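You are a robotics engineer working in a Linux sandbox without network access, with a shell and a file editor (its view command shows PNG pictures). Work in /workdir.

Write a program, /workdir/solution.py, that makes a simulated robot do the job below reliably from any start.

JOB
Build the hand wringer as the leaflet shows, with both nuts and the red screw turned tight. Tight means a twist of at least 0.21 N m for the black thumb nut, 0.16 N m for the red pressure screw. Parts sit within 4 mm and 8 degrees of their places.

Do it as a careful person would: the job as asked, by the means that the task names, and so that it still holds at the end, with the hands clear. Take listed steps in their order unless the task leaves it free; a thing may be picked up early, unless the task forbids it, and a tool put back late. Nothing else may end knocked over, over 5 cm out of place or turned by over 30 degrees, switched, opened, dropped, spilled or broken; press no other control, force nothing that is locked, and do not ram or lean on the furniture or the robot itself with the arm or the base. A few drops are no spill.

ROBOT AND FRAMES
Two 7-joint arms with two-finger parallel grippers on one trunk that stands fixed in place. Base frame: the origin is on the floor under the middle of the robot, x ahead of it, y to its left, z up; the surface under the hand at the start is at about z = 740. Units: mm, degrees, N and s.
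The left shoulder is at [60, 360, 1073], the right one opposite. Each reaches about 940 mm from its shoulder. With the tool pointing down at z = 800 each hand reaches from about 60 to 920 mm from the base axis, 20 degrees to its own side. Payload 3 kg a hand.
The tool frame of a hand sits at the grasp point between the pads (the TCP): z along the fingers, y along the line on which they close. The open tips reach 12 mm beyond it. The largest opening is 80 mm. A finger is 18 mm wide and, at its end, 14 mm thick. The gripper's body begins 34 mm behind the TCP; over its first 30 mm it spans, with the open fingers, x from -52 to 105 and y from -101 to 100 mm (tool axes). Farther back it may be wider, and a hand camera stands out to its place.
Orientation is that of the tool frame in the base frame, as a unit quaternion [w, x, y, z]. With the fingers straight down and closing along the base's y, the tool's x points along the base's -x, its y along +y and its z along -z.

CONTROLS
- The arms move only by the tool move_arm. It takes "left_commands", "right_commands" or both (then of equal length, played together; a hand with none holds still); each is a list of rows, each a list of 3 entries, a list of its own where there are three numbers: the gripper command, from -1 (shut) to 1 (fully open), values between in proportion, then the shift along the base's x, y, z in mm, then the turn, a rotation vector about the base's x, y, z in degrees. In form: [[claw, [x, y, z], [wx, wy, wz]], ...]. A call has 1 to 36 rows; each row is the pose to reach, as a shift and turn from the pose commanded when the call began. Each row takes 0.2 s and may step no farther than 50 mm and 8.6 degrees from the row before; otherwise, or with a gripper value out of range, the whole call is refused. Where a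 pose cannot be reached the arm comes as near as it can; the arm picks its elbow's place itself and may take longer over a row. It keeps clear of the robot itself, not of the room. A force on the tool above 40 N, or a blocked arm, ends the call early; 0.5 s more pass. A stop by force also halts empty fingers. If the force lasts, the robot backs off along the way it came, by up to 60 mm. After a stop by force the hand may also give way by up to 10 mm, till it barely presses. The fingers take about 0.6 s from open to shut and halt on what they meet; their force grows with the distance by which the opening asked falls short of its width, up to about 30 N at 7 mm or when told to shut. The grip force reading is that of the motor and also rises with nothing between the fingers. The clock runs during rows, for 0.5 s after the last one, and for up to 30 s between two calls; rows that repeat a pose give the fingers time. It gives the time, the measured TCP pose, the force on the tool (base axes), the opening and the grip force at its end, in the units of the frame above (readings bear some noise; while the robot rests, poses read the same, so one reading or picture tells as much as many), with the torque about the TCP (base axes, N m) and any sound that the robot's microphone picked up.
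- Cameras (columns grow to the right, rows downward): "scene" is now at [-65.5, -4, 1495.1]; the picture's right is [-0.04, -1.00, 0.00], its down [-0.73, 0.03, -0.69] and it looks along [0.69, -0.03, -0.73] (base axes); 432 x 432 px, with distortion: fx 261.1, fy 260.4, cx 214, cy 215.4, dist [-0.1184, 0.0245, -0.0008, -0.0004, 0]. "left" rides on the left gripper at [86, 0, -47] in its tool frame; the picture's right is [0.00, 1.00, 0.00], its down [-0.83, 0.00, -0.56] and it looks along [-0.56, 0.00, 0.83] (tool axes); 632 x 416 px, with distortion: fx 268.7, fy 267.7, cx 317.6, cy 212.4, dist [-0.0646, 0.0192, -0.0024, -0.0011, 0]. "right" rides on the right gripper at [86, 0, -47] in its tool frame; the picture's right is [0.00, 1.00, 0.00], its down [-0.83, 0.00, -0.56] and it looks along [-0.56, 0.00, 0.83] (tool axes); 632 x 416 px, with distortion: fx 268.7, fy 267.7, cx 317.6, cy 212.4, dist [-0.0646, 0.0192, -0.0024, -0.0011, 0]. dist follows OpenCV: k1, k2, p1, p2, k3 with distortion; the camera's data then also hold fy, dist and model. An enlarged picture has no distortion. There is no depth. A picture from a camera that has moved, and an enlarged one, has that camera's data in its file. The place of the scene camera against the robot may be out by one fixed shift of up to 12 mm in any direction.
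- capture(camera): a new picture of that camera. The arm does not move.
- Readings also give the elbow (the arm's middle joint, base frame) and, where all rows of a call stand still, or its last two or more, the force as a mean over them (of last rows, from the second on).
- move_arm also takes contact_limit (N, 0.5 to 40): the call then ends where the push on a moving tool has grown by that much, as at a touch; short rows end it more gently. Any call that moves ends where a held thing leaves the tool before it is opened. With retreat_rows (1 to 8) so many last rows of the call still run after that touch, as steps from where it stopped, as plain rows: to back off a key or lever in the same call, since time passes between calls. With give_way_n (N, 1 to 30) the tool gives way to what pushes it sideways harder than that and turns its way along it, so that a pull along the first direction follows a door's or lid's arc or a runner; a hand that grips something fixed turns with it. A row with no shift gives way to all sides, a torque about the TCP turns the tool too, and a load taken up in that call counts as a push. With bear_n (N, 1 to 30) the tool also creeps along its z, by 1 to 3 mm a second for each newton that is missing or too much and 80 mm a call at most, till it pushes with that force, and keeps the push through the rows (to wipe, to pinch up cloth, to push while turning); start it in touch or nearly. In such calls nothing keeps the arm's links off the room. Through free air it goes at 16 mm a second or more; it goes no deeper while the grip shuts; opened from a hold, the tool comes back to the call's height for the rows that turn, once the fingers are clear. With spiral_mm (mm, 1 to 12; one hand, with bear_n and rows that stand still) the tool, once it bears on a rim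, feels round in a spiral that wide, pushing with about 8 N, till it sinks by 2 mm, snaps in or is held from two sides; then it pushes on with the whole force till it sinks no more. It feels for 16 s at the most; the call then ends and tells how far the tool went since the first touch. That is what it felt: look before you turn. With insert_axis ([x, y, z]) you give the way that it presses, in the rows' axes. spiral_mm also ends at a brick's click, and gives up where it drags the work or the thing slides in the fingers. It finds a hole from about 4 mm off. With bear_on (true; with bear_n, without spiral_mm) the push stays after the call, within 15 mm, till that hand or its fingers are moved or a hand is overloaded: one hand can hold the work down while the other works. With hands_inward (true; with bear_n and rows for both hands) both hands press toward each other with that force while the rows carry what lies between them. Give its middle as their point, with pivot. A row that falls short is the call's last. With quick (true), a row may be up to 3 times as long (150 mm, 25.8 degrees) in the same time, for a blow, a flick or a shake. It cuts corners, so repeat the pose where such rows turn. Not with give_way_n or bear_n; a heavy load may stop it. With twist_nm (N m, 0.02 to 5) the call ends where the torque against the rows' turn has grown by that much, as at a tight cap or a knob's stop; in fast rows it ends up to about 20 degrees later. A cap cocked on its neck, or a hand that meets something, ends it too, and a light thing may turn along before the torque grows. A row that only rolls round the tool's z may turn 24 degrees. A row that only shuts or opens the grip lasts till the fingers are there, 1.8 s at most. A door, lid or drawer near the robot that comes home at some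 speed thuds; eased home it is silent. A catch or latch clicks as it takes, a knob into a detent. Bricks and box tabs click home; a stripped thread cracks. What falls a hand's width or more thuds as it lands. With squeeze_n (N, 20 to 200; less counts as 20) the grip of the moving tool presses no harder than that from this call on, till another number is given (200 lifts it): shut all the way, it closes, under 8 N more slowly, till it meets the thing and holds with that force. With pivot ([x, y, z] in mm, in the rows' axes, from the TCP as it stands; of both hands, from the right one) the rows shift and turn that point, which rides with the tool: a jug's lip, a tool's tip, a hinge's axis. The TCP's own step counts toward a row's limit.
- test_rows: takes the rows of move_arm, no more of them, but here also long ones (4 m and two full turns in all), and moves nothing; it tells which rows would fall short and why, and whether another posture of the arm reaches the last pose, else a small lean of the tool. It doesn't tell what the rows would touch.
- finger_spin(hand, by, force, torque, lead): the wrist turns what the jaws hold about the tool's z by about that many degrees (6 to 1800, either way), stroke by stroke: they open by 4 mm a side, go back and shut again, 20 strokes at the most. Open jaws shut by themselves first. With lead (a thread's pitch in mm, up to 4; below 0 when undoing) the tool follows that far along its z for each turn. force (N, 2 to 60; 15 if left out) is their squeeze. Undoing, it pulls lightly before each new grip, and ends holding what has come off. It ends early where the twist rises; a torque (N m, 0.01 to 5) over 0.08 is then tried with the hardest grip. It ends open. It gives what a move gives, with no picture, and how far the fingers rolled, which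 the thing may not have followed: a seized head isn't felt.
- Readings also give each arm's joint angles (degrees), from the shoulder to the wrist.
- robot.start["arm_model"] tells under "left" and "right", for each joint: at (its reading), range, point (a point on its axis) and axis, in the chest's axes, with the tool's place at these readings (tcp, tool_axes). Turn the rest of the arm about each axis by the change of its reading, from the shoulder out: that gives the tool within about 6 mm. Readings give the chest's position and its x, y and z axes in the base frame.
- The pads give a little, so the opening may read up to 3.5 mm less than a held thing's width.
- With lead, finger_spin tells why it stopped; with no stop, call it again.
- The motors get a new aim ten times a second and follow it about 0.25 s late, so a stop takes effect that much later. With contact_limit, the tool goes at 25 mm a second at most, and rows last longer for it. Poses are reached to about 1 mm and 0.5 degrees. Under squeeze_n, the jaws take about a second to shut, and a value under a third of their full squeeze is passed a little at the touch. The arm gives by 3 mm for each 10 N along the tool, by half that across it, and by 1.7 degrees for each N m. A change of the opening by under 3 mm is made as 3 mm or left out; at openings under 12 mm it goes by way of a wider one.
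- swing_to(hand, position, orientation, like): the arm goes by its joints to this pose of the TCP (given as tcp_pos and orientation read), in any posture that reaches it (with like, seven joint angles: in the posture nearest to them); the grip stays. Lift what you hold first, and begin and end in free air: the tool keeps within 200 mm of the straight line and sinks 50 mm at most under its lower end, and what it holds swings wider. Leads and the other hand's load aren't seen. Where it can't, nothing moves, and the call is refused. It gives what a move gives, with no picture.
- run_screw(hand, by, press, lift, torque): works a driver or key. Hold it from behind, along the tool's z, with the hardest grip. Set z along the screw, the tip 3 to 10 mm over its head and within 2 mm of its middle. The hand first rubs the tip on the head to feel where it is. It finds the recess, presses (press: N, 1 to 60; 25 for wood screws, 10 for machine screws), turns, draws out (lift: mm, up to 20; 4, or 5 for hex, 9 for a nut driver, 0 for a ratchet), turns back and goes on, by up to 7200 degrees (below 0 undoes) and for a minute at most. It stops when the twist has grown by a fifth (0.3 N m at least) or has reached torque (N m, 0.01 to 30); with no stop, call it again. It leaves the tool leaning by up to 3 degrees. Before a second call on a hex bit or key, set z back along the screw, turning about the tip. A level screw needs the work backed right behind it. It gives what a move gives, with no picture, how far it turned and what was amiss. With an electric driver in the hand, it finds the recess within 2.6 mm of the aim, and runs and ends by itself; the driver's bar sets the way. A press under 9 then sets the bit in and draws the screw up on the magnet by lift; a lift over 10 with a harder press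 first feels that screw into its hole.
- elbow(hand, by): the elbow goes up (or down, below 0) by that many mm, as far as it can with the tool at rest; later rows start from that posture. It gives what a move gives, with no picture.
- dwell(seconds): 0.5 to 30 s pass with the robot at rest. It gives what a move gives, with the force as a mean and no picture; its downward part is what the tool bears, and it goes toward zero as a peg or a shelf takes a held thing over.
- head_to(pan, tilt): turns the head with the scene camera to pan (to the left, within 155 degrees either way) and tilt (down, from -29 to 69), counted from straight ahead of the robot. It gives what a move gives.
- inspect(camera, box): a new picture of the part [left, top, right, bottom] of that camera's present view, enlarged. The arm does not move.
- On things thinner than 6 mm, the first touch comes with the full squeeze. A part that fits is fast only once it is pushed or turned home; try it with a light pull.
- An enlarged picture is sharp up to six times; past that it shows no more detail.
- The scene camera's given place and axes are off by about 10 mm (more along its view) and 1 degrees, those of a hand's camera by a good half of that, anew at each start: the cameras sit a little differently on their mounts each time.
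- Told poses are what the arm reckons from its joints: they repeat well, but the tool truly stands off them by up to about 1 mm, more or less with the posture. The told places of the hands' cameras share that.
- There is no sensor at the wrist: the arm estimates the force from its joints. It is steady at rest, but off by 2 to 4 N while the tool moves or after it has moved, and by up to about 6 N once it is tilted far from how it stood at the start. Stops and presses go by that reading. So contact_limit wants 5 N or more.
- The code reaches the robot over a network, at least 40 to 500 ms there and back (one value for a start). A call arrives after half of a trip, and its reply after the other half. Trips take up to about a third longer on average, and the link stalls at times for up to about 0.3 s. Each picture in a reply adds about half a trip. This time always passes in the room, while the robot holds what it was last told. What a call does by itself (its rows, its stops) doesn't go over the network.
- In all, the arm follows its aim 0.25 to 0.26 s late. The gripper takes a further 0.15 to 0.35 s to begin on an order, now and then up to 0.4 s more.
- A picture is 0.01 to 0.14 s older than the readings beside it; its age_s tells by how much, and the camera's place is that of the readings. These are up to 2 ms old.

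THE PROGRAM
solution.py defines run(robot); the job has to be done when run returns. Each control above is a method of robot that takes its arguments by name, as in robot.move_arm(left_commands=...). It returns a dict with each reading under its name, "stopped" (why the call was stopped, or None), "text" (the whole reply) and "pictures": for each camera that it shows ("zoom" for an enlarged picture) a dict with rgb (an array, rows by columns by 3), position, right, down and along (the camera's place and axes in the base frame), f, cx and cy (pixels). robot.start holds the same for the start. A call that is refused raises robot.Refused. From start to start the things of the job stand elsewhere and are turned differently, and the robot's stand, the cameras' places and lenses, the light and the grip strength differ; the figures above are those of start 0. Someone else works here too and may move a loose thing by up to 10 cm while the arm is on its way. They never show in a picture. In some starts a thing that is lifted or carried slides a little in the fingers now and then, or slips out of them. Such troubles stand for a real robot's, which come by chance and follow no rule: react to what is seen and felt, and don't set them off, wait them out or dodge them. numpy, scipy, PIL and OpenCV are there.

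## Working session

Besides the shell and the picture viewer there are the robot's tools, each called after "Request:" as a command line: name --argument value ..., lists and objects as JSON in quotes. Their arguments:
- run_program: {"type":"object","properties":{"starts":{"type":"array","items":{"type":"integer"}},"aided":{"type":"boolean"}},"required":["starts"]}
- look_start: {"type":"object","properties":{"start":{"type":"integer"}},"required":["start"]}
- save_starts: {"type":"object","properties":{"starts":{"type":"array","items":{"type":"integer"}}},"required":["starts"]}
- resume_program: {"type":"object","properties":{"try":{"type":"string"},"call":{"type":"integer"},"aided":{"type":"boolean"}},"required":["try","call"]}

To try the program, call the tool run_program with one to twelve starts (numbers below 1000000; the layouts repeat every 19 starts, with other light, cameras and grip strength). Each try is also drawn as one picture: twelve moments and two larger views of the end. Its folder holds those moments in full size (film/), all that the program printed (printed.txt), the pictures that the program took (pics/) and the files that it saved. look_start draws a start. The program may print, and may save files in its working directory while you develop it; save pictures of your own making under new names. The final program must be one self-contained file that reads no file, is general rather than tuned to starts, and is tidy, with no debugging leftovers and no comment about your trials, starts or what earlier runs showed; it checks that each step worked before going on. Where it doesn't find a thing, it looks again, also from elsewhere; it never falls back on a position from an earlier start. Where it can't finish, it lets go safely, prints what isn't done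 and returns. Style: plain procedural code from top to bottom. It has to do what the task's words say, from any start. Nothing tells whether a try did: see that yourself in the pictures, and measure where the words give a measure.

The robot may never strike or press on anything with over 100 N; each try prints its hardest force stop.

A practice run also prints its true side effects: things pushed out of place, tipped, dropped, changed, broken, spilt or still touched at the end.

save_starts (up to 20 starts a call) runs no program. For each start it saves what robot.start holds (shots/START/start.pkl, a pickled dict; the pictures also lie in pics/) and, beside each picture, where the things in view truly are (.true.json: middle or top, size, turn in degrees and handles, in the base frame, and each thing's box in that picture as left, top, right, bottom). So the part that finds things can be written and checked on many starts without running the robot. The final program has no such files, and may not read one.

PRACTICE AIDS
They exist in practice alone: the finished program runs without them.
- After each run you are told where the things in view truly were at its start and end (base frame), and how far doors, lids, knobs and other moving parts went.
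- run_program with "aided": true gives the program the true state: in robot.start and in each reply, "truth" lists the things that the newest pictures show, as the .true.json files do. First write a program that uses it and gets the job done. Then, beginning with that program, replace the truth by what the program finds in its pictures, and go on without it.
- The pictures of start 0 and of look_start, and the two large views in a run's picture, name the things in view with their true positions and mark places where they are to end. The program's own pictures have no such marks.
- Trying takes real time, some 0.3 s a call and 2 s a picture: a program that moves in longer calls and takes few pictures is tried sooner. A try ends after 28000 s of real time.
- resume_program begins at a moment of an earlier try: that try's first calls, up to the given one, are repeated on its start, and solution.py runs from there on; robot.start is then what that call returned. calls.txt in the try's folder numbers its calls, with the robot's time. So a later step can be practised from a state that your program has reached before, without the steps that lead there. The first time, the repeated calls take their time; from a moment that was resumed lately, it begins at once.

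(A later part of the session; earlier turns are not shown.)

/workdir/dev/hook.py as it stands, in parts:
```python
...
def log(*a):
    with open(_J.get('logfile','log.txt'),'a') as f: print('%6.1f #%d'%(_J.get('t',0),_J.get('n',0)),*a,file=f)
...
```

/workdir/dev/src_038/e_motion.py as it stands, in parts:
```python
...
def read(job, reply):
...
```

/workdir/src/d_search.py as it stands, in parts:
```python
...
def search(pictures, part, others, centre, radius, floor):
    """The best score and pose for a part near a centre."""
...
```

View /tmp/b.png

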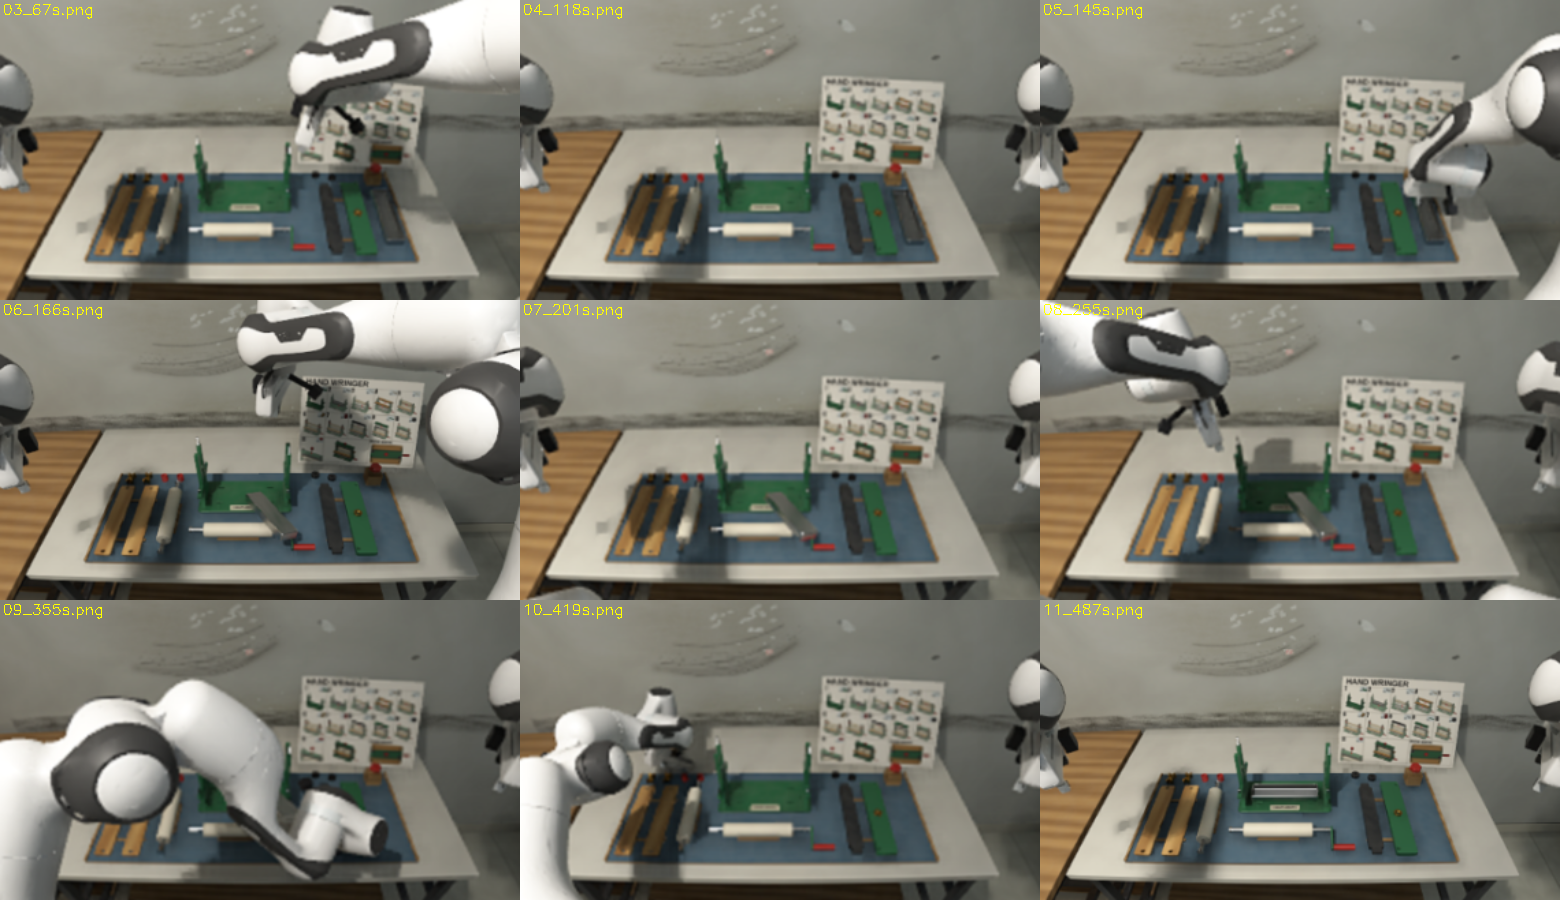

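Request:
resume_program --try "038_start432" --call 149

```text
start 432: the program ran to its end; ended at 715 s after 169 calls; force stops 0; side effects: none; picture: runs/040_start432/film.png
truly, at the start (base frame, mm): drip gutter middle [525.0, -435.0, 761.0], turned 0.0 degrees; crank roller middle [444.0, -22.0, 765.0], turned -90.0 degrees; plain roller middle [525.0, 226.0, 770.0], turned 0.0 degrees; bearing block middle [751.0, 443.0, 758.0], turned 169.0 degrees; red spring middle [690.0, 419.0, 761.0], turned 163.0 degrees; apron board middle [520.0, 315.0, 759.0], turned 0.0 degrees; bearing block middle [700.0, 340.0, 764.0], turned -90.0 degrees; red spring middle [700.0, 225.0, 761.0], turned -90.0 degrees; apron board middle [520.0, 397.0, 759.0], turned 0.0 degrees; black pressure beam middle [480.0, -254.0, 761.0], turned -178.0 degrees; green top bar middle [525.0, -342.0, 766.0], turned 0.0 degrees; black thumb nut middle [700.0, -280.0, 756.0], turned -90.0 degrees; black thumb nut middle [700.0, -340.0, 756.0], turned -90.0 degrees; red pressure screw middle [670.0, -539.0, 753.0], turned -8.0 degrees; screw holder middle [695.0, -430.0, 769.0], turned -90.0 degrees; wringer frame middle [615.0, 0.0, 860.0], turned -90.0 degrees
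truly, at the end (base frame, mm): drip gutter middle [615.0, 0.0, 772.0], turned 90.0 degrees; crank roller middle [619.0, -38.0, 806.0], turned -90.0 degrees; plain roller middle [525.0, 226.0, 770.0], turned 0.0 degrees; bearing block middle [751.0, 443.0, 758.0], turned 168.0 degrees; red spring middle [690.0, 419.0, 761.0], turned 163.0 degrees; apron board middle [678.0, 1.0, 838.0], turned -90.0 degrees; bearing block middle [700.0, 340.0, 764.0], turned -90.0 degrees; red spring middle [700.0, 225.0, 761.0], turned -90.0 degrees; apron board middle [553.0, 1.0, 838.0], turned -90.0 degrees; black pressure beam middle [480.0, -254.0, 761.0], turned -178.0 degrees; green top bar middle [525.0, -342.0, 766.0], turned 0.0 degrees; black thumb nut middle [700.0, -280.0, 756.0], turned -90.0 degrees; black thumb nut middle [700.0, -340.0, 756.0], turned -90.0 degrees; red pressure screw middle [670.0, -539.0, 753.0], turned -8.0 degrees; screw holder middle [695.0, -430.0, 769.0], turned -90.0 degrees
Not done: plain roller, bearing block, bearing block, red spring, red spring, pressure beam, top bar, thumb nut, thumb nut, pressure screw
```

```bash
cd /workdir; grep -v "elbow\|stock\|measure" runs/040_start432/log.txt | cut -c1-200 | head -14; python3 - <<'E'
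import glob,re
for f in sorted(glob.glob('runs/0[23]*/log.txt')):
    L=open(f,errors='ignore').read().split('\n'); last=None; fr=None
    for i,l in enumerate(L):
        if ' calibrated' in l: fr=l.split('[')[1].split()[:2]
        if ' plan ' in l: last=l.split(' plan ')[1][:14]
        if 'move_arm' in l and re.search('slip|left the|leaves|out of',l):
            nxt=[x for x in L[i:] if ' look ' in x and 'True' in x][:1]
            p=re.findall(r'[-\d.]+',l.split('[')[1])[:3]
            print(f[5:17],last,[round(float(p[0])-float(fr[0])),round(float(p[1])-float(fr[1])),round(float(p[2])-749)] if fr else '', '->',[round(float(x)) for x in nxt[0].split('[')[1].split(']')[0].split()] if nxt else None)
E
```

```text
 308.9 #5 look apron board True [-95.3 314.9   6.6  -0.   -0.   90. ] 0.97 2.9
 308.9 #5 plan apron board left 1.4 w 49.7 63.7 pick [-95.3 314.9  20.6   0.   -0.    0. ] put [ 62.   0.  99.  -0.  -0. -90.] 1.3
 325.3 #11 grasp True 49.0 [-96.8 314.5   6.6  -0.   -0.   89.9] 0.98
 349.8 #27 insert True 49.0
 369.4 #36 look apron board True [62.6  0.8 84.8  0.   0.6  0.2] 0.87 7.2
 369.4 #36 DONE apron board [1.  0.6]
 451.4 #62 survey frame
 469.9 #70 survey frame
 469.9 #70 aslant 0.8555111506503036 [  9.2 195.  119.3 -56.6  -9.4   5.3] 65.3
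 513.4 #77 look apron board True [  9.5 195.4 119.8 -56.6  -9.6   5.7] 0.85 1.6
 513.4 #77 on frame True
 513.4 #77 plan apron board left 6.0 w 49.7 63.7 pick [  7.4 204.6 126.4 -27.5 -41.1 -78.3] put [-62.   -0.5  96.4   9.4   9.4 -89.6] 0.3
 528.6 #84 grasp True 49.4 [  9.5 194.  119.8 -56.6  -9.6   5.7] 0.99
 531.6 #85 LIFT FAILED
020_start1/l apron board le [-56, 293, 263] -> [-97, 314, 5, 0, 0, -90]
020_start1/l apron board le [-65, 315, 48] -> [-96, 314, 6, 0, 0, 90]
020_start1/l apron board le [-65, 315, 74] -> [-94, 313, 5, 0, 0, 91]
020_start14/ apron board le [-48, 278, 263] -> [-51, 313, 15, 0, 0, -105]
020_start14/ red spring lef [87, 226, 70] -> [75, 419, 1, 0, 0, -140]
020_start15/ red spring lef [68, 205, 276] -> [154, 300, 3, -24, 93, 48]
020_start15/ red spring lef [75, 277, 275] -> [123, 271, 12, -123, 8, 116]
020_start15/ thumb nut righ [84, -340, 36] -> [84, -340, 0, 0, 0, 4]
020_start3/l bearing block  [85, 339, 80] -> [85, 338, 1, 0, 0, 0]
020_start3/l red spring lef [-170, -80, 64] -> [85, 278, 1, 0, 0, -179]
020_start3/l thumb nut righ [31, -229, 168] -> [55, -228, 15, 56, 72, -59]
020_start3/l thumb nut righ [-93, -248, 274] -> [-136, -304, 16, 8, -180, 0]
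020_start5/l drip gutter ri [-73, -436, 74] -> [-88, -436, 0, 0, 0, -90]
020_start5/l plain roller l [-121, 215, 208] -> [-89, 220, 24, 1, 2, 96]
020_start6/l thumb nut left [-25, -132, 255] -> [-22, -127, 230, 2, 180, 0]
020_start6/l thumb nut left [-26, -131, 256] -> [-22, -127, 230, -10, 180, 0]
020_start6/l thumb nut left [-25, -131, 254] -> [-22, -127, 230, 2, 180, 0]
020_start6/l thumb nut left [-25, -131, 254] -> [-22, -127, 230, 0, 180, 0]
020_start6/l thumb nut left [-25, -130, 254] -> [-22, -127, 230, -10, 180, 0]
020_start6/l thumb nut left [-25, -131, 254] -> [-22, -127, 230, 180, -2, 0]
020_start6/l thumb nut left [-26, -131, 254] -> [-22, -127, 230, -1, 180, 0]
020_start6/l thumb nut left [-27, -131, 254] -> None
020_start7/l thumb nut left [26, 127, 252] -> None
020_start9/l drip gutter ri [-93, -435, 58] -> [-90, -435, 1, -1, 0, 90]
020_start9/l apron board le [-97, 397, 44] -> [-96, 397, 6, 0, 0, 91]
020_start9/l red spring lef [73, 276, 43] -> [58, 276, 11, -5, 86, -2]
021_start11/ bearing block  [72, 308, 215] -> [78, 351, 12, 43, -100, -100]
021_start11/ red spring lef [87, 226, 72] -> [95, 224, 12, 4, 90, -4]
021_start17/ red spring lef [-80, 300, 79] -> [-81, 300, 1, 0, 0, -84]
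021_start17/ red spring lef [-80, 298, 57] -> None
021_start22/ crank roller r [-154, 16, 54] -> [-149, 16, 20, 1, 83, -1]
021_start22/ apron board le [-95, 315, 152] -> [-94, 314, 6, 0, 0, -89]
021_start25/ thumb nut righ [-106, -302, 95] -> [-108, -302, 0, 0, 0, -88]
024_start200 apron board le [-62, 0, 165] -> [-61, 0, 85, 0, 0, 0]
024_start202 drip gutter ri [-78, -435, 52] -> [-89, -435, -1, -1, 0, -90]
024_start202 drip gutter ri [0, 0, 107] -> [-2, 1, 11, 0, -1, 1]
024_start202 crank roller l [-155, 15, 158] -> [-148, 14, 20, 0, 77, -1]
024_start209 drip gutter ri [-59, -436, 47] -> [-89, -436, 0, 0, 0, 89]
024_start209 plain roller r [-119, 225, 165] -> [-89, 220, 19, 0, 0, 90]
026_start200 bearing block  [89, 427, 77] -> [88, 424, 2, 0, 0, 3]
026_start200 thumb nut righ [19, -303, 223] -> [22, -302, 1, 0, 0, 2]
026_start214 apron board le [-158, -79, 210] -> [-168, -37, 6, 2, -2, -140]
026_start214 apron board le [-31, -16, 263] -> [-100, 44, 7, -1, -1, 11]
026_start218 red spring lef [44, 218, 274] -> None
026_start235 plain roller l [-116, 293, 384] -> [-130, 352, 25, 0, 2, -161]
026_start235 bearing block  [85, 401, 238] -> [86, 399, 0, 0, 0, 0]
026_start235 bearing block  [85, 340, 205] -> [84, 340, 1, 0, 0, 0]
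026_start235 red spring lef [86, 281, 172] -> [84, 280, 0, 0, 0, 130]
029_start305 crank roller r [-156, 15, 71] -> [-150, 15, 20, 0, 82, -1]
029_start305 bearing block  [85, 340, 270] -> [83, 340, 0, 0, 0, 1]
029_start305 red spring lef [85, 280, 186] -> [86, 279, 1, 0, 0, -7]
031_start314 crank roller l [-155, 16, 212] -> [-151, 17, 21, 0, 109, 0]
031_start317 crank roller l [-156, 15, 260] -> [-300, 42, 12, -8, -77, -11]
032_start326 plain roller l [-118, 224, 76] -> [-91, 225, 22, 0, 0, 90]
032_start326 plain roller r [-118, 225, 242] -> [-95, 163, 22, 0, 0, -88]
032_start326 red spring lef [-107, 300, 168] -> [-70, 288, 12, -30, 85, 7]
032_start326 pressure beam  [-91, -260, 245] -> [-87, -260, 6, 0, -1, -90]
032_start327 plain roller l [-119, 226, 64] -> [-91, 225, 22, 0, 0, 90]
032_start327 bearing block  [85, 400, 245] -> [84, 399, 2, 0, 0, 0]
032_start328 crank roller r [-154, 16, 54] -> [-151, 15, 21, 0, 84, 0]
032_start331 bearing block  [85, 339, 229] -> [83, 338, 1, 0, 0, -180]
032_start331 bearing block  [99, 430, 79] -> [104, 407, 11, 89, -16, -16]
032_start331 pressure beam  [-90, -261, 41] -> [-89, -261, 5, 0, 0, -90]
032_start331 top bar right  [-89, -342, 184] -> [-90, -342, 6, 0, 0, 90]
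032_start331 pressure screw [-97, -321, 59] -> [-126, -269, 4, 44, 59, -38]
032_start332 red spring lef [63, 418, 94] -> [56, 374, 12, -62, 69, 41]
032_start332 red spring lef [62, 388, 43] -> [72, 370, 12, -54, 78, 54]
032_start333 plain roller l [-118, 225, 55] -> [-90, 226, 22, 0, 0, 90]
032_start333 plain roller r [-117, 225, 172] -> [-94, 175, 22, 0, 0, 91]
032_start333 bearing block  [86, 341, 145] -> [85, 340, 1, 0, 0, 0]
032_start333 bearing block  [38, 258, 232] -> [45, 257, 22, -74, 66, 74]
035_start408 crank roller l [-154, 17, 57] -> None
037_start413 crank roller l [-156, 18, 250] -> [-155, 16, 26, -3, 87, 7]
037_start414 drip gutter ri [-75, -436, 199] -> [-85, -438, 0, 0, 1, 90]
037_start414 red spring lef [85, 280, 276] -> [87, 280, 1, 0, 0, 92]
037_start414 red spring lef [88, 280, 228] -> [88, 280, 1, 0, 0, 89]
```

```bash
cd /workdir; wc -l src/*.py; ls dev; cat dev/mk.py; cat dev/hook2.py
```

```text
  150 src/a_geometry.py
  121 src/b_models.py
  173 src/c_vision.py
  227 src/d_search.py
  279 src/e_motion.py
  120 src/f_parts.py
  170 src/g_survey.py
  167 src/h_locate.py
  130 src/i_plan.py
  355 src/j_handle.py
 1892 total
F
L
S
ba.py
base0.py
base1.py
c1.py
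c2.py
c3.py
calls.py
clean.py
data
e1.py
e2.py
e3.py
e4.py
e5.py
e6.py
e7.py
e8.py
hook.py
hook2.py
k1.py
last.py
lay.py
lib.py
m1.py
m2.py
m3.py
m4.py
m5.py
m6.py
m7.py
m8.py
mk.py
n1.py
n10.py
n11.py
n12.py
n13.py
n14.py
n2.py
n3.py
n4.py
n5.py
n6.py
n7.py
n8.py
n9.py
p1.py
p2.py
p3.py
p4.py
p5.py
p6.py
p7.py
p8.py
p9.py
q1.py
q10.py
q11.py
q12.py
q13.py
q14.py
q2.py
q3.py
q4.py
q5.py
q6.py
q7.py
q8.py
q9.py
r1.py
r2.py
r3.py
r4.py
r5.py
r6.py
r7.py
r8.py
replay.py
replay2.py
res.py
resc.py
s1.py
s2.py
sets.py
snap.py
solution_034.py
solution_038.py
src_021
src_031
src_034
src_037
src_038
sub.py
sum.sh
t1.py
t10.py
t2.py
t3.py
t4.py
t5.py
t6.py
t9.py
w1.py
w2.py
x1.py
import glob,sys,os
s=''.join(open(f).read() for f in sorted(glob.glob('/workdir/src/*.py')))
for f in sys.argv[1:]:
    if f!='clean': s+=open(f).read()
if 'clean' not in sys.argv:
    s+=open('/workdir/dev/hook.py').read().replace('#MORE',open('/workdir/dev/hook2.py').read() if os.path.exists('/workdir/dev/hook2.py') else '')
open('/workdir/solution.py','w').write(s.rstrip()+'\n'); compile(s,'s','exec'); print(len(s.split('\n')),'lines')
_wrap('support',lambda r,*a:_J.update(sup=round(float(r),2)))
_wrap('find_leaflet',lambda r,job,arm:log('leaflet',r,rel(job.leaflet.pose)))
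_wrap('take_stock',lambda r,job,p:log('stock',_J['dt'],[(p.name[:9],None if p.pose is None else rel(p.pose)[:3].round().tolist()) for p in job.parts if p.seat is None]))
_wrap('look_closely',lambda r,job,part:log('look',part.name,r,rel(part.pose),_J['sup'],_J['dt']))
_wrap('plan',lambda r,job,part,*a:log('plan',part.name,*((None,) if r is None else (r.arm.name,round(r.cost,1),'w',r.grip.width,r.grip.opening,'pick',rel(part.pose@r.same@r.grip.pose@DOWN),'put',rel(r.goal@r.grip.pose@DOWN))),_J['dt']))
_wrap('grasp',lambda r,job,part,m:log('grasp',r,m.arm.gap,rel(part.pose),_J['sup']))
_wrap('measure',lambda r,job,arm,h:log('  measure',r,rel(arm.held.pose),'tool in part',vec(inverse(arm.hold)@DOWN).round(1),_J['sup'],_J['dt']))
_wrap('insert',lambda r,job,arm,*a:log('insert',r,arm.gap))
_wrap('put_down',lambda r,*a:log('put down'))
_wrap('twist_borne',lambda r,job,arm,*a:log('  borne',round(r,2),arm.moment[2],arm.joints[6],arm.tool[2,3]))
_wrap('recognise',lambda r,*a:_J.update(sup=round(float(r[0]),2)))
_wrap('tighten',lambda r,*a:log('tighten',r))
_wrap('install',lambda r,job,part,seat:log('DONE',part.name,np.round(misfit(part,job.frame.pose@seat),1)))
_wrap('find_crank',lambda r,job,roller:log('find crank',r,rel(roller.pose),_J['dt']))
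_wrap('look_afresh',lambda r,*a:log('AFRESH'))
_wrap('turn_over',lambda r,job,part,m:log('TURNED',rel(part.pose),rel(m.arm.tool@DOWN)))
_wrap('looks_smooth',lambda r,*a:r and log('SMOOTH'))
_wrap('search_aslant',lambda r,*a:log('aslant',r[0],rel(r[1]),_J['dt']))
_wrap('survey_frame',lambda r,*a:log('survey frame'))
_wrap('hang_crank',lambda r,job,*a:job.parts[1].seat is not None and log('  crank',rel(job.parts[1].pose)[4],'frame',vec(job.frame.pose)[[0,1,5]]))
def _snap(tag,part=None,arm=None):
    job=_J['job']
    _J.setdefault('snaps',[]).append(dict(tag=tag,n=_J.get('n',0),part=next((k for k,b in enumerate(job.bodies) if b is part),None),arm=arm and arm.name,poses=[b.pose for b in job.bodies],seats=[p.seat for p in job.parts],leaf=job.leaflet.shape.high[1],
        arms=[{k:v for k,v in vars(a).items() if k not in('camera','held','balked')}|dict(held=next((k for k,b in enumerate(job.bodies) if b is a.held),None),balked=list(a.balked)) for a in job.arms],
        cams=[(c.mount,c.gain,c.place) for c in (job.scene,job.arms[0].camera,job.arms[1].camera)]))
def _before(name,fn):
    if name not in globals(): return
    g=globals()[name]
    def f(*a,**k): fn(*a,**k); return g(*a,**k)
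    globals()[name]=f
_before('measure',lambda job,arm,*a:_snap('measure',arm.held,arm))
_before('look_closely',lambda job,part,*a:_snap('look',part))
_before('grasp',lambda job,part,m:_snap('grasp',part,m.arm))
_before('plan_seating',lambda job,part,*a:_snap('plan',part))
_before('look_on_board',lambda job,part,*a:_snap('everywhere',part))
_before('look_on_frame',lambda job,part,*a:_snap('onframe',part))
_before('look_on_table',lambda job,part,*a:_snap('ontable',part))
_wrap('look_on_frame',lambda r,job,part:log('on frame',r))
_wrap('look_on_table',lambda r,job,part:log('on table',r))
def _save():
    with open(_J.get('dir','.')+'/snaps.pkl','wb') as f: _pk.dump(_J.get('snaps',[]),f)
_wrap('lift',lambda r,job,arm:r or log('LIFT FAILED'))
```

```bash
cd /workdir; cat src/j_handle.py
```

```text
# ---------------------------------------------------------------- handling a part

HOVER = 55
SLIPS = ([turn(a * Y) for a in (0, 12, -12, 25, -25, 45, -45)]
         + [shift(x, 0, z) for x, z in ((0, 8), (9, 0), (-9, 0), (18, 0), (-18, 0))])
NUDGES = [(0, 0), (0, 0), (0.8, 0), (-0.8, 0), (0, 0.8), (0, -0.8), (0, 0)]


def above(tool):
    """The pose from which the tool comes down with the fingers passing on both sides of a part."""
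    return shift(*HOVER * unit(Z - tool[:3, 1] * tool[2, 1])) @ tool


def let_go(job, arm, opening):
    """Opens the fingers and draws back. Empty fingers stay shut until they are clear, so that they fling nothing."""
    arm.held = None
    if arm.gap > 2:
        set_fingers(job, arm, opening)
    slide(job, arm, above(arm.tool), 9)
    arm.opening = 80


def still_there(job, arm, part):
    """Checks from just above that a part has not been moved, and corrects its place a little. A doubt is dropped
    if the part has since been found again at the same spot."""
    picture = photograph(job, arm.camera, corners(part), 12)
    trial = Record(shape=part.shape, pose=part.pose)
    sliding = freedom([trial], (3, 3, 0.02, 0.01, 0.01, 2), shift(*middle(part)))
    fit([picture], [trial], known(job, part), [sliding], NEAR)
    # A long part that has been pushed lengthwise still matches along its sides.
    enough = SURE / 2 if part.small or part.seat is not None else SURE + 0.15
    if support([picture], trial, known(job, part)) > enough and norm(middle(trial) - middle(part)) < 5:
        part.pose = trial.pose
        return True
    earlier, part.doubted = part.doubted, middle(part)
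    return norm(part.doubted - earlier) < 2.5


def grasp(job, part, move):
    """Comes down on a part and closes the fingers; tells whether it is held."""
    arm, grip = move.arm, move.grip
    arm.opening = grip.opening
    if travel(job, arm, above(part.pose @ move.same @ grip.start), HOVER) and still_there(job, arm, part):
        tool = part.pose @ move.same @ grip.start
        feel(job, arm, tool, via=between(arm, arm.tool, above(tool), 5))
        if norm(arm.tool[:3, 3] - tool[:3, 3]) < 3:
            set_fingers(job, arm, 0)
            if abs(arm.gap - grip.width) < 4:
                arm.held, arm.hold, arm.width, arm.seen = part, inverse(grip.pose), arm.gap, None
                return True
        arm.balked.append(tool)
        let_go(job, arm, grip.opening)
    arm.opening = 80
    return False


def lift(job, arm):
    """Lifts the held part, first drawing it aside if something hangs over it; tells whether it came free."""
    part, rises = arm.held, np.outer((8, 16, 24, 32), Z)

    def blocked(*steps):
        trials = [Record(shape=part.shape, pose=shift(*step) @ arm.tool @ arm.hold) for step in steps]
        return max(overlap(trial, known(job, part), 1) for trial in trials)

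    if blocked(*rises) > blocked(Z) + 0.04:
        ways = [apply(spin, (22, 0, 1)) for spin in ALL_ROUND]
        tools = np.array([shift(*way) @ arm.tool for way in ways])
        stances = stance_cost(terrain(job, part), arm, tools, arm.gap).clip(0, 30)
        feel(job, arm, tools[np.argmin(stances + [200 * blocked(way / 2, way, *way + rises) for way in ways])])
    start = arm.tool
    if slide(job, arm, above(start), 5, contact_limit=18):
        return True
    if holding(arm):
        feel(job, arm, start)
        arm.balked.append(start)
    return False


def measure(job, arm, host):
    """Finds how the held part sits against its host, with the hand's and the head's camera; tells whether it could.
    How it sits in the fingers is worked out at first sight, and again when it no longer looks the same."""
    part, pose = arm.held, arm.held.pose
    others = known(job, part)
    region = np.vstack([corners(part), corners(part) - 14 * Z])
    near, far = pictures = [photograph(job, arm.camera, region, 12), photograph(job, job.scene, region, 25)]
    part.pose = pose if arm.seen is None else near.pose @ arm.seen

    def cameras():
        # From over the threads too little of the frame is in sight to tell the hand's height.
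        spread = (0.8, 0.8, 0.1 if part.pitch else 0.8, 0.1, 0.1, 0.1)
        return [freedom([near, part], spread, shift(*arm.tool[:3, 3])), freedom([far], (1.5, 0.1))]

    def in_hand(share):
        return [freedom([part], np.multiply((4, 0.3, 4, 0.2, 5, 0.2), share), arm.tool),
                freedom([part], np.multiply(part.spread, share / 12))]

    fit(pictures, [host] + [part] * (arm.seen is not None), [part] + others, cameras(), (5, 3, 2, 1.5))
    start = part.pose
    results = [(0 if arm.seen is None else support(pictures, part, others) + 0.2, start)]
    for slip in SLIPS:
        part.pose = arm.tool @ slip @ inverse(arm.tool) @ start
        fit(pictures, [part], others, in_hand(1), (9, 6, 4, 2.5, 1.5))
        results.append((support(pictures, part, others) + 0.1 * (slip is SLIPS[0]), part.pose))
        if best_of(results)[0] > 0.75:
            break
    part.pose = best_of(results)[1]
    if part.pose is not start:
        fit(pictures, [part, host], [part] + others, in_hand(0.5) + cameras(), (3, 2, 1.5, 1, 1))
    if max(support(pictures, part, others), support([near], part, others)) < SURE - 0.15:
        part.pose = pose
        return False
    arm.hold, arm.seen = inverse(arm.tool) @ part.pose, inverse(near.pose) @ part.pose
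    return True


def line_up(job, arm, goal, host):
    """Brings the held part to a goal in free air, by sight; tells whether it is still held and seen."""
    part = arm.held
    ends = np.outer((1, -1), Y) * part.shape.high[1]
    for _ in range(3):
        if not (holding(arm) and measure(job, arm, host)):
            return False
        target = nearest(part, goal)
        if np.abs((apply(target, ends) - apply(part.pose, ends)) * (1, 1, 0.25)).max() < 0.4:
            break
        feel(job, arm, target @ inverse(arm.hold))
    return True


def reachable_seat(job, arm, seat):
    """The seat, tilted as little as it takes to leave room for the hand as it now holds the part; or None."""
    part = arm.held
    foot = apply(seat, part.shape.middle) - Z * part.shape.middle[2]
    seats = [turn_about(foot, share * part.cant * arm.tool[:3, 1]) @ seat for share in (0, 0.5, -0.5, 1, -1)]
    tools = np.array([shift(z=part.drop + 2.5) @ nearest(part, pose) @ inverse(arm.hold) for pose in seats])
    able = np.isfinite(stance_cost(terrain(job, part), arm, tools))
    return seats[able.argmax()] if able.any() else None


def insert(job, arm, seat, host):
    """Takes the held part down to its seat, stage by stage; tells whether it got there."""
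    part = arm.held
    heights = part.stages + [part.drop - 1]
    arrived = travel(job, arm, shift(z=heights[0] + 30) @ seat @ inverse(arm.hold))
    if not (arrived and holding(arm) and measure(job, arm, host)):
        return False
    seat = reachable_seat(job, arm, seat)
    if seat is None:
        return False
    feel(job, arm, shift(z=heights[0]) @ nearest(part, seat) @ inverse(arm.hold), 5)
    stage, nudges = 0, list(NUDGES)
    while nudges and line_up(job, arm, shift(*nudges[0], heights[stage]) @ seat, host):
        feel(job, arm, shift(*nudges[0], heights[stage + 1]) @ nearest(part, seat) @ inverse(arm.hold))
        through = misfit(part, shift(z=heights[stage + 1]) @ seat)[0] < 4
        if through and stage + 2 < len(heights):
            stage += 1
            continue
        if through and holding(arm) and measure(job, arm, host):
            ends = np.outer((1, -1), Y) * part.shape.high[1]
            if (apply(part.pose, ends) - apply(nearest(part, seat), ends))[:, 2].max() < part.drop + 3:
                return True
        nudges.pop(0)
        slide(job, arm, shift(z=heights[stage] + nearest(part, seat)[2, 3] - part.pose[2, 3]) @ arm.tool, 5)
    return False


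def put_down(job, arm):
    """Sets the held part on a free patch of the board or back where it was easy to take, and lets go."""
    part, over = arm.held, False
    goals, costs = resting_places(job, part)
    costs = costs.clip(0, 30)
    for _ in range(7):
        if not holding(arm):
            break
        tools = goals @ inverse(arm.hold)
        stances = stance_cost(terrain(job, part), arm, tools, arm.gap + 8)
        turns = norm(turn_vector(tools @ inverse(arm.tool)), axis=1)
        ways = norm((tools - arm.tool)[:, :2, 3], axis=1) / 15 + turns / 8
        best = np.argmin(costs + stances.clip(0, 35) + over * ways)
        if over and ways[best] < 3.5:
            feel(job, arm, shift(z=-1) @ tools[best], via=between(arm, arm.tool, shift(z=24) @ tools[best], 5))
            if norm((arm.tool - tools[best])[:3, 3]) < 12:
                break
            costs[best], over = costs[best] + 15, False
        else:
            over = travel(job, arm, shift(z=45) @ tools[best]) and holding(arm)
            if over:
                measure(job, arm, job.board)
    else:
        if holding(arm):
            feel(job, arm, shift(z=job.board.pose[2, 3] - corners(part)[:, 2].min()) @ arm.tool, 5)
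    lost = not holding(arm)
    let_go(job, arm, arm.width + 14)
    if lost:
        part.pose = None


def turn_over(job, part, move):
    """Takes a long part by one end, stands it on the other and lays it down the other way up."""
    arm, standing = move.arm, move.goal @ move.grip.pose
    if not grasp(job, part, move):
        return
    if not lift(job, arm):
        let_go(job, arm, move.grip.opening)
    elif travel(job, arm, shift(z=40) @ standing, 40) and holding(arm):
        feel(job, arm, standing)
        drive(job, arm, between(arm, arm.tool, standing, 3) + list(standing @ move.arc), contact_limit=25)
        let_go(job, arm, move.grip.opening)
        part.pose = move.place
    else:
        put_down(job, arm)


def twist_borne(job, arm, enough):
    """Grips what lies between the fingers, winds it on in small steps until it resists enough, and lets go.
    Gives the twist that it bore: the change in the wrist's moment as the fingers open, which has no bias."""
    start = arm.tool
    set_fingers(job, arm, 0)
    slack = arm.moment
    for _ in range(8):
        drive(job, arm, [arm.tool @ turn(roll * Z) for roll in (2, 4)])
        if dot(slack - arm.moment, start[:3, 2]) > enough:
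            break
    wound = arm.moment
    set_fingers(job, arm, arm.width + 14)
    borne = dot(arm.moment - wound, start[:3, 2])
    slide(job, arm, start, 3)
    return borne


def tighten(job, arm, goal):
    """Spins the held part down its thread and lets go; tells whether it has borne more than the twist asked for,
    going by the mean of two readings."""
    part, arm.held = arm.held, None
    start, lowest = arm.tool, (goal @ inverse(arm.hold))[2, 3] + 1
    turns, borne, tight = 0, 0, False
    while not tight and turns < (part.drop + 8) / part.pitch + 2:
        if borne < part.aim / 2:
            reply = order(job, 'finger_spin', hand=arm.name, by=720, lead=part.pitch, force=25, torque=part.aim)
            turns += max(reply['fingers rolled'] / 360, 1)
            set_fingers(job, arm, arm.width + 14)
        else:
            turns += 0.5
        slide(job, arm, shift(z=max(lowest - start[2, 3], -turns * part.pitch)) @ start, 3)
        earlier, borne = borne, twist_borne(job, arm, 1.2 * part.aim)
        tight = (earlier + borne) / 2 >= part.torque + 0.04
    let_go(job, arm, arm.width + 16)
    part.pose = nearest(part, goal)
    return tight


def coaxial(job, arm):
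    """Whether the held part can be spun just as it is held."""
    off_axis = norm(inverse(arm.hold)[:2, 3])
    return (angle(arm.tool[:3, 2], -Z) < 3 and off_axis < 1.5
            and np.isfinite(spin_cost(terrain(job, arm.held), arm, arm.tool[None])[0]))


def install(job, part, seat):
    """Works on one part until it is seen in its seat and, if it has a thread, has been felt tight."""
    host = next((other for other in job.parts if other.name == part.host), job.frame)
    tight, awkward, misses = not part.pitch, 11, 0
    for _ in range(14):
        locate(job, part)
        goal = host.pose @ (seat if host is job.frame else inverse(host.seat) @ seat)
        move = plan_turnover(job, part) if part.overturned else None
        if move is not None:
            turn_over(job, part, move)
            continue
        if tight and seated(part, goal):
            break
        off_thread, tilt = misfit(part, shift(z=part.drop / 2) @ goal)
        if part.pitch and off_thread < part.drop / 2 + 4 and tilt < 15:
            part.pose = turn_about(middle(part), swing(part.pose[:3, 2], Z)) @ part.pose
            move = plan_spin(job, part)
            tight = move is not None and grasp(job, part, move) and tighten(job, move.arm, goal)
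            continue
        move = direct = None if part.overturned else plan_seating(job, part, goal)
        if direct is None or direct.cost > awkward:
            move = plan_regrip(job, part) or direct
        if move is None and tight and seated(part, goal, 1.2):
            break
        if move is None or not grasp(job, part, move):
            misses += 1
            if misses % 4 == 3:
                look_afresh(job, part)
            continue
        if move is direct and not part.homes:
            part.homes = [part.pose @ same for same in part.alike]
        arm = move.arm
        lifted = lift(job, arm)
        if lifted and move is direct and insert(job, arm, shift(z=-part.drop) @ move.goal, host):
            if part.pitch and coaxial(job, arm):
                tight = tighten(job, arm, goal)
            else:
                let_go(job, arm, arm.width + part.release)
                part.pose = part.pose if part.pitch else goal
        elif not holding(arm):
            let_go(job, arm, arm.width)
            part.pose = None
        elif lifted:
            put_down(job, arm)
            awkward += 4
        else:
            let_go(job, arm, move.grip.opening)
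    else:
        raise Unfinished(f'the {part.name} would not go into its place')
    part.seat = seat
    rest_on_seat(job, part)


def hang_crank(job, tolerance):
    """Turns the crank roller, by its body or by its handle, until the crank is seen to hang straight down;
    tells whether it does."""
    roller = next(part for part in job.parts if part.name == 'crank roller')
    for _ in range(6):
        if not find_crank(job, roller):
            break
        if angle(roller.pose[:3, 2], Z) < tolerance:
            return True
        wanted = roller.pose[:3, 1] * dot(roller.pose[:3, 1], swing(roller.pose[:3, 2], Z))
        goals = np.array([turn_about(roller.pose[:3, 3], share * wanted) @ roller.pose for share in (1, 0.5)])
        move = plan(job, roller, roller.grips + CRANK_GRIPS, goals, lambda *_: np.array([0, 5]), 0)
        if move is None:
            break
        change = move.goal @ inverse(roller.pose)
        if grasp(job, roller, move):
            feel(job, move.arm, change @ move.arm.tool, 1)
            let_go(job, move.arm, move.grip.opening)
    return False


def run(robot):
    job, hanging = set_up(robot), False
    try:
        get_to_know(job)
        for sort in job.kit:
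            for seat in sort.seats:
                spare = [part for part in job.parts if part.name == sort.name and part.seat is None]
                install(job, min(spare, key=lambda part: np.inf if part.pose is None else -abs(part.pose[2, 2])), seat)
            if sort.name == 'crank roller':
                hang_crank(job, 15)
            if sort.name == 'thumb nut':
                hang_crank(job, 4.5)
        hanging = hang_crank(job, 6.5)
    except (Unfinished, robot.Refused) as trouble:
        print('Stopped:', trouble)
    for arm in job.arms if job.frame.pose is not None else ():
        with suppress(Unfinished, robot.Refused):
            if arm.held is not None:
                put_down(job, arm)
            travel(job, arm, arm.park)
    missing = [part.name for part in job.parts if part.grips and part.seat is None]
    missing += [] if hanging else ['turning the crank straight down']
    print('Not done: ' + ', '.join(missing) if missing else 'The wringer is built.')
```

```bash
cd /workdir; ls runs/040_start432; cut -c1-260 runs/040_start432/log.txt | head -80
```

```text
calls.txt
film
film.png
log.txt
pics
printed.txt
rec.pkl
snaps.pkl
solution.py
 308.9 #5 look apron board True [-95.3 314.9   6.6  -0.   -0.   90. ] 0.97 2.9
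 308.9 #5 plan apron board left 1.4 w 49.7 63.7 pick [-95.3 314.9  20.6   0.   -0.    0. ] put [ 62.   0.  99.  -0.  -0. -90.] 1.3
 318.5 #8     elbow left [36.8, 16.4, -28.1, 144.0, 20.2, 22.8, -9.3] 
 325.3 #11 grasp True 49.0 [-96.8 314.5   6.6  -0.   -0.   89.9] 0.98
 336.3 #15     elbow left [43.7, 34.5, -17.7, 81.7, 10.6, 65.3, -65.7] 
 340.9 #18   measure True [  60.5   -1.   129.3   -1.6    0.6 -180. ] tool in part [-0.5 -1.6 20.2  1.   0.4 90.1] 0.99 0.4
 345.5 #21   measure True [ 62.9  -0.4 106.1   0.1   0.  180. ] tool in part [-0.1 -1.9 20.7  1.   0.4 90.1] 0.98 0.3
 346.9 #24   measure True [  61.7    0.   106.6   -0.    -0.1 -180. ] tool in part [-0.4 -1.2 20.2  0.8  0.5 90.1] 0.98 0.3
 349.8 #27   measure True [  62.3    0.8   84.8   -0.2   -0.  -180. ] tool in part [-0.2 -1.6 20.3  1.   0.4 90. ] 0.97 0.3
 349.8 #27 insert True 49.0
 362.8 #32     elbow left [43.5, 32.4, -19.8, 82.4, 4.9, 68.8, -75.5] 
 369.4 #35     elbow left [68.6, 23.7, -33.5, 104.5, 4.5, 49.5, 55.4] 
 369.4 #36 look apron board True [62.6  0.8 84.8  0.   0.6  0.2] 0.87 7.2
 369.4 #36 DONE apron board [1.  0.6]
 375.6 #39     elbow left [35.5, -26.6, -28.4, 145.6, -12.3, 64.9, 16.0] 
 382.7 #42     elbow left [44.4, -10.0, -36.6, 129.5, -27.7, 64.2, -68.2] 
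 389.4 #45     elbow left [55.2, -6.0, -51.2, 132.4, -13.2, 38.1, -157.1] 
 400.6 #48     elbow left [-4.0, -36.1, -13.4, 147.6, -8.6, 67.9, -71.7] 
 415.1 #54 stock 14.3 [('apron boa', None), ('plain rol', [-90.0, 226.0, 22.0]), ('bearing b', [128.0, 444.0, -4.0]), ('bearing b', [85.0, 340.0, 1.0]), ('red sprin', [84.0, 226.0, 2.0]), ('red sprin', [74.0, 419.0, 2.0]), ('pressure ', [-134.0, -255.0, 6.0]),
 437.5 #56     elbow right [-9.9, -35.3, -8.3, 147.6, -5.3, 67.7, -74.5] 
 451.4 #62 survey frame
 457.3 #64     elbow left [-5.1, -35.8, -12.6, 147.5, -7.6, 67.9, -72.4] 
 469.9 #70 survey frame
 469.9 #70 aslant 0.8555111506503036 [  9.2 195.  119.3 -56.6  -9.4   5.3] 65.3
 504.5 #72     elbow right [3.8, -37.6, -20.2, 147.5, -13.2, 68.8, -67.7] 
 513.4 #76     elbow left [-0.9, 33.1, 18.8, 77.6, -7.2, 81.2, -162.1] 
 513.4 #77 look apron board True [  9.5 195.4 119.8 -56.6  -9.6   5.7] 0.85 1.6
 513.4 #77 on frame True
 513.4 #77 plan apron board left 6.0 w 49.7 63.7 pick [  7.4 204.6 126.4 -27.5 -41.1 -78.3] put [-62.   -0.5  96.4   9.4   9.4 -89.6] 0.3
 521.1 #80     elbow left [-15.2, 14.5, 24.3, 127.8, 65.6, 39.6, -128.6] 
 528.6 #84 grasp True 49.4 [  9.5 194.  119.8 -56.6  -9.6   5.7] 0.99
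 531.6 #85     move_arm left [617.2, 204.0, 929.4] F [1.5, 0.7, 0.9] o 20.5  stopped in row 11 (left hand): the held thing left the tool; the commanded pose is now the measured one
 531.6 #85 LIFT FAILED
 541.1 #90     elbow left [-17.7, -25.4, 22.1, 145.8, 10.4, 64.4, -3.0] 
 555.7 #97     elbow left [-29.3, -35.3, 8.7, 147.5, 5.3, 67.6, -84.2] 
 567.1 #103 stock 12.1 [('apron boa', None), ('plain rol', [-90.0, 226.0, 21.0]), ('bearing b', [129.0, 444.0, -4.0]), ('bearing b', [85.0, 340.0, 1.0]), ('red sprin', [84.0, 226.0, 1.0]), ('red sprin', [74.0, 419.0, 2.0]), ('pressure ', [-134.0, -255.0, 6.0])
 585.9 #105     elbow right [-11.9, -35.3, -6.6, 147.7, -4.2, 67.3, -75.8] 
 590.7 #107     elbow left [13.6, 27.3, 15.0, 76.5, -6.1, 77.6, -121.7] 
 598.5 #112 survey frame
 603.4 #114     elbow left [-3.8, -35.9, -13.7, 147.5, -8.6, 68.1, -71.7] 
 614.7 #120 survey frame
 614.7 #120 aslant 0.8064209951555967 [   7.3  192.1  120.     3.2  -87.4 -156. ] 27.4
 649.5 #122     elbow right [-3.4, -35.9, -14.1, 147.5, -9.0, 67.9, -71.3] 
 658.2 #126     elbow left [0.3, 33.0, 17.5, 77.6, -6.6, 81.3, -162.1] 
 658.2 #127 look apron board True [   7.5  192.6  120.6    3.8  -87.3 -155.7] 0.74 1.4
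 658.2 #127 on frame True
 658.2 #127 plan apron board left 4.5 w 49.7 63.7 pick [  7.  202.  127.  -34.4 -38.  -82.8] put [-62.   -0.5  96.4   9.4   9.4 -89.6] 0.2
 665.5 #130     elbow left [-14.1, 17.2, 21.0, 123.0, 57.5, 49.1, -124.9] 
 673.3 #134 grasp True 49.4 [   7.5  190.9  120.6    3.8  -87.3 -155.7] 0.98
 681.5 #137     elbow left [16.2, 20.5, 25.1, 103.1, -19.2, 67.3, -40.4] 
 686.2 #140   measure True [-61.9   1.6 135.4  -0.2   0.3 179.9] tool in part [ 0.5  1.6 11.6 -9.4  9.5 89.4] 0.95 0.3
 689.0 #143   measure True [-62.1   0.3 106.3   0.7  -0.5 179.8] tool in part [-0.4  2.1 11.4 -9.5  9.4 89.5] 0.86 0.2
 690.4 #146   measure True [ -61.7    0.3  106.2    0.2   -0.4 -179.7] tool in part [-0.   2.2 11.7 -9.4  9.3 89.5] 0.83 0.2
 691.8 #149   measure True [-61.9  -0.8 105.8  -0.1   0.4 179.8] tool in part [-0.3  2.  11.5 -9.4  9.6 89.4] 0.87 0.2
 695.4 #153   measure True [ -62.4    0.3   84.8    0.2    0.1 -179.6] tool in part [-0.5  2.2 11.  -9.4  9.5 89.4] 0.58 0.2
 695.4 #153 insert True 49.4
 702.5 #158     elbow left [8.5, 13.2, 26.9, 110.9, -13.4, 60.7, -58.1] 
 707.6 #161 look apron board True [-61.5   0.3  84.3  -0.    0.3   0.2] 0.87 1.4
 707.6 #161 DONE apron board [0.6 0.4]
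 707.6 #161   crank 0.0 frame [614.19   1.07   0.06]
 713.0 #163     elbow left [-5.6, -35.7, -12.3, 147.5, -7.5, 67.8, -72.6] 
 715.3 #165     elbow right [-3.3, -36.0, -14.1, 147.5, -9.0, 68.0, -71.2] 
 715.3 #165 end cpu 196.197998312
```

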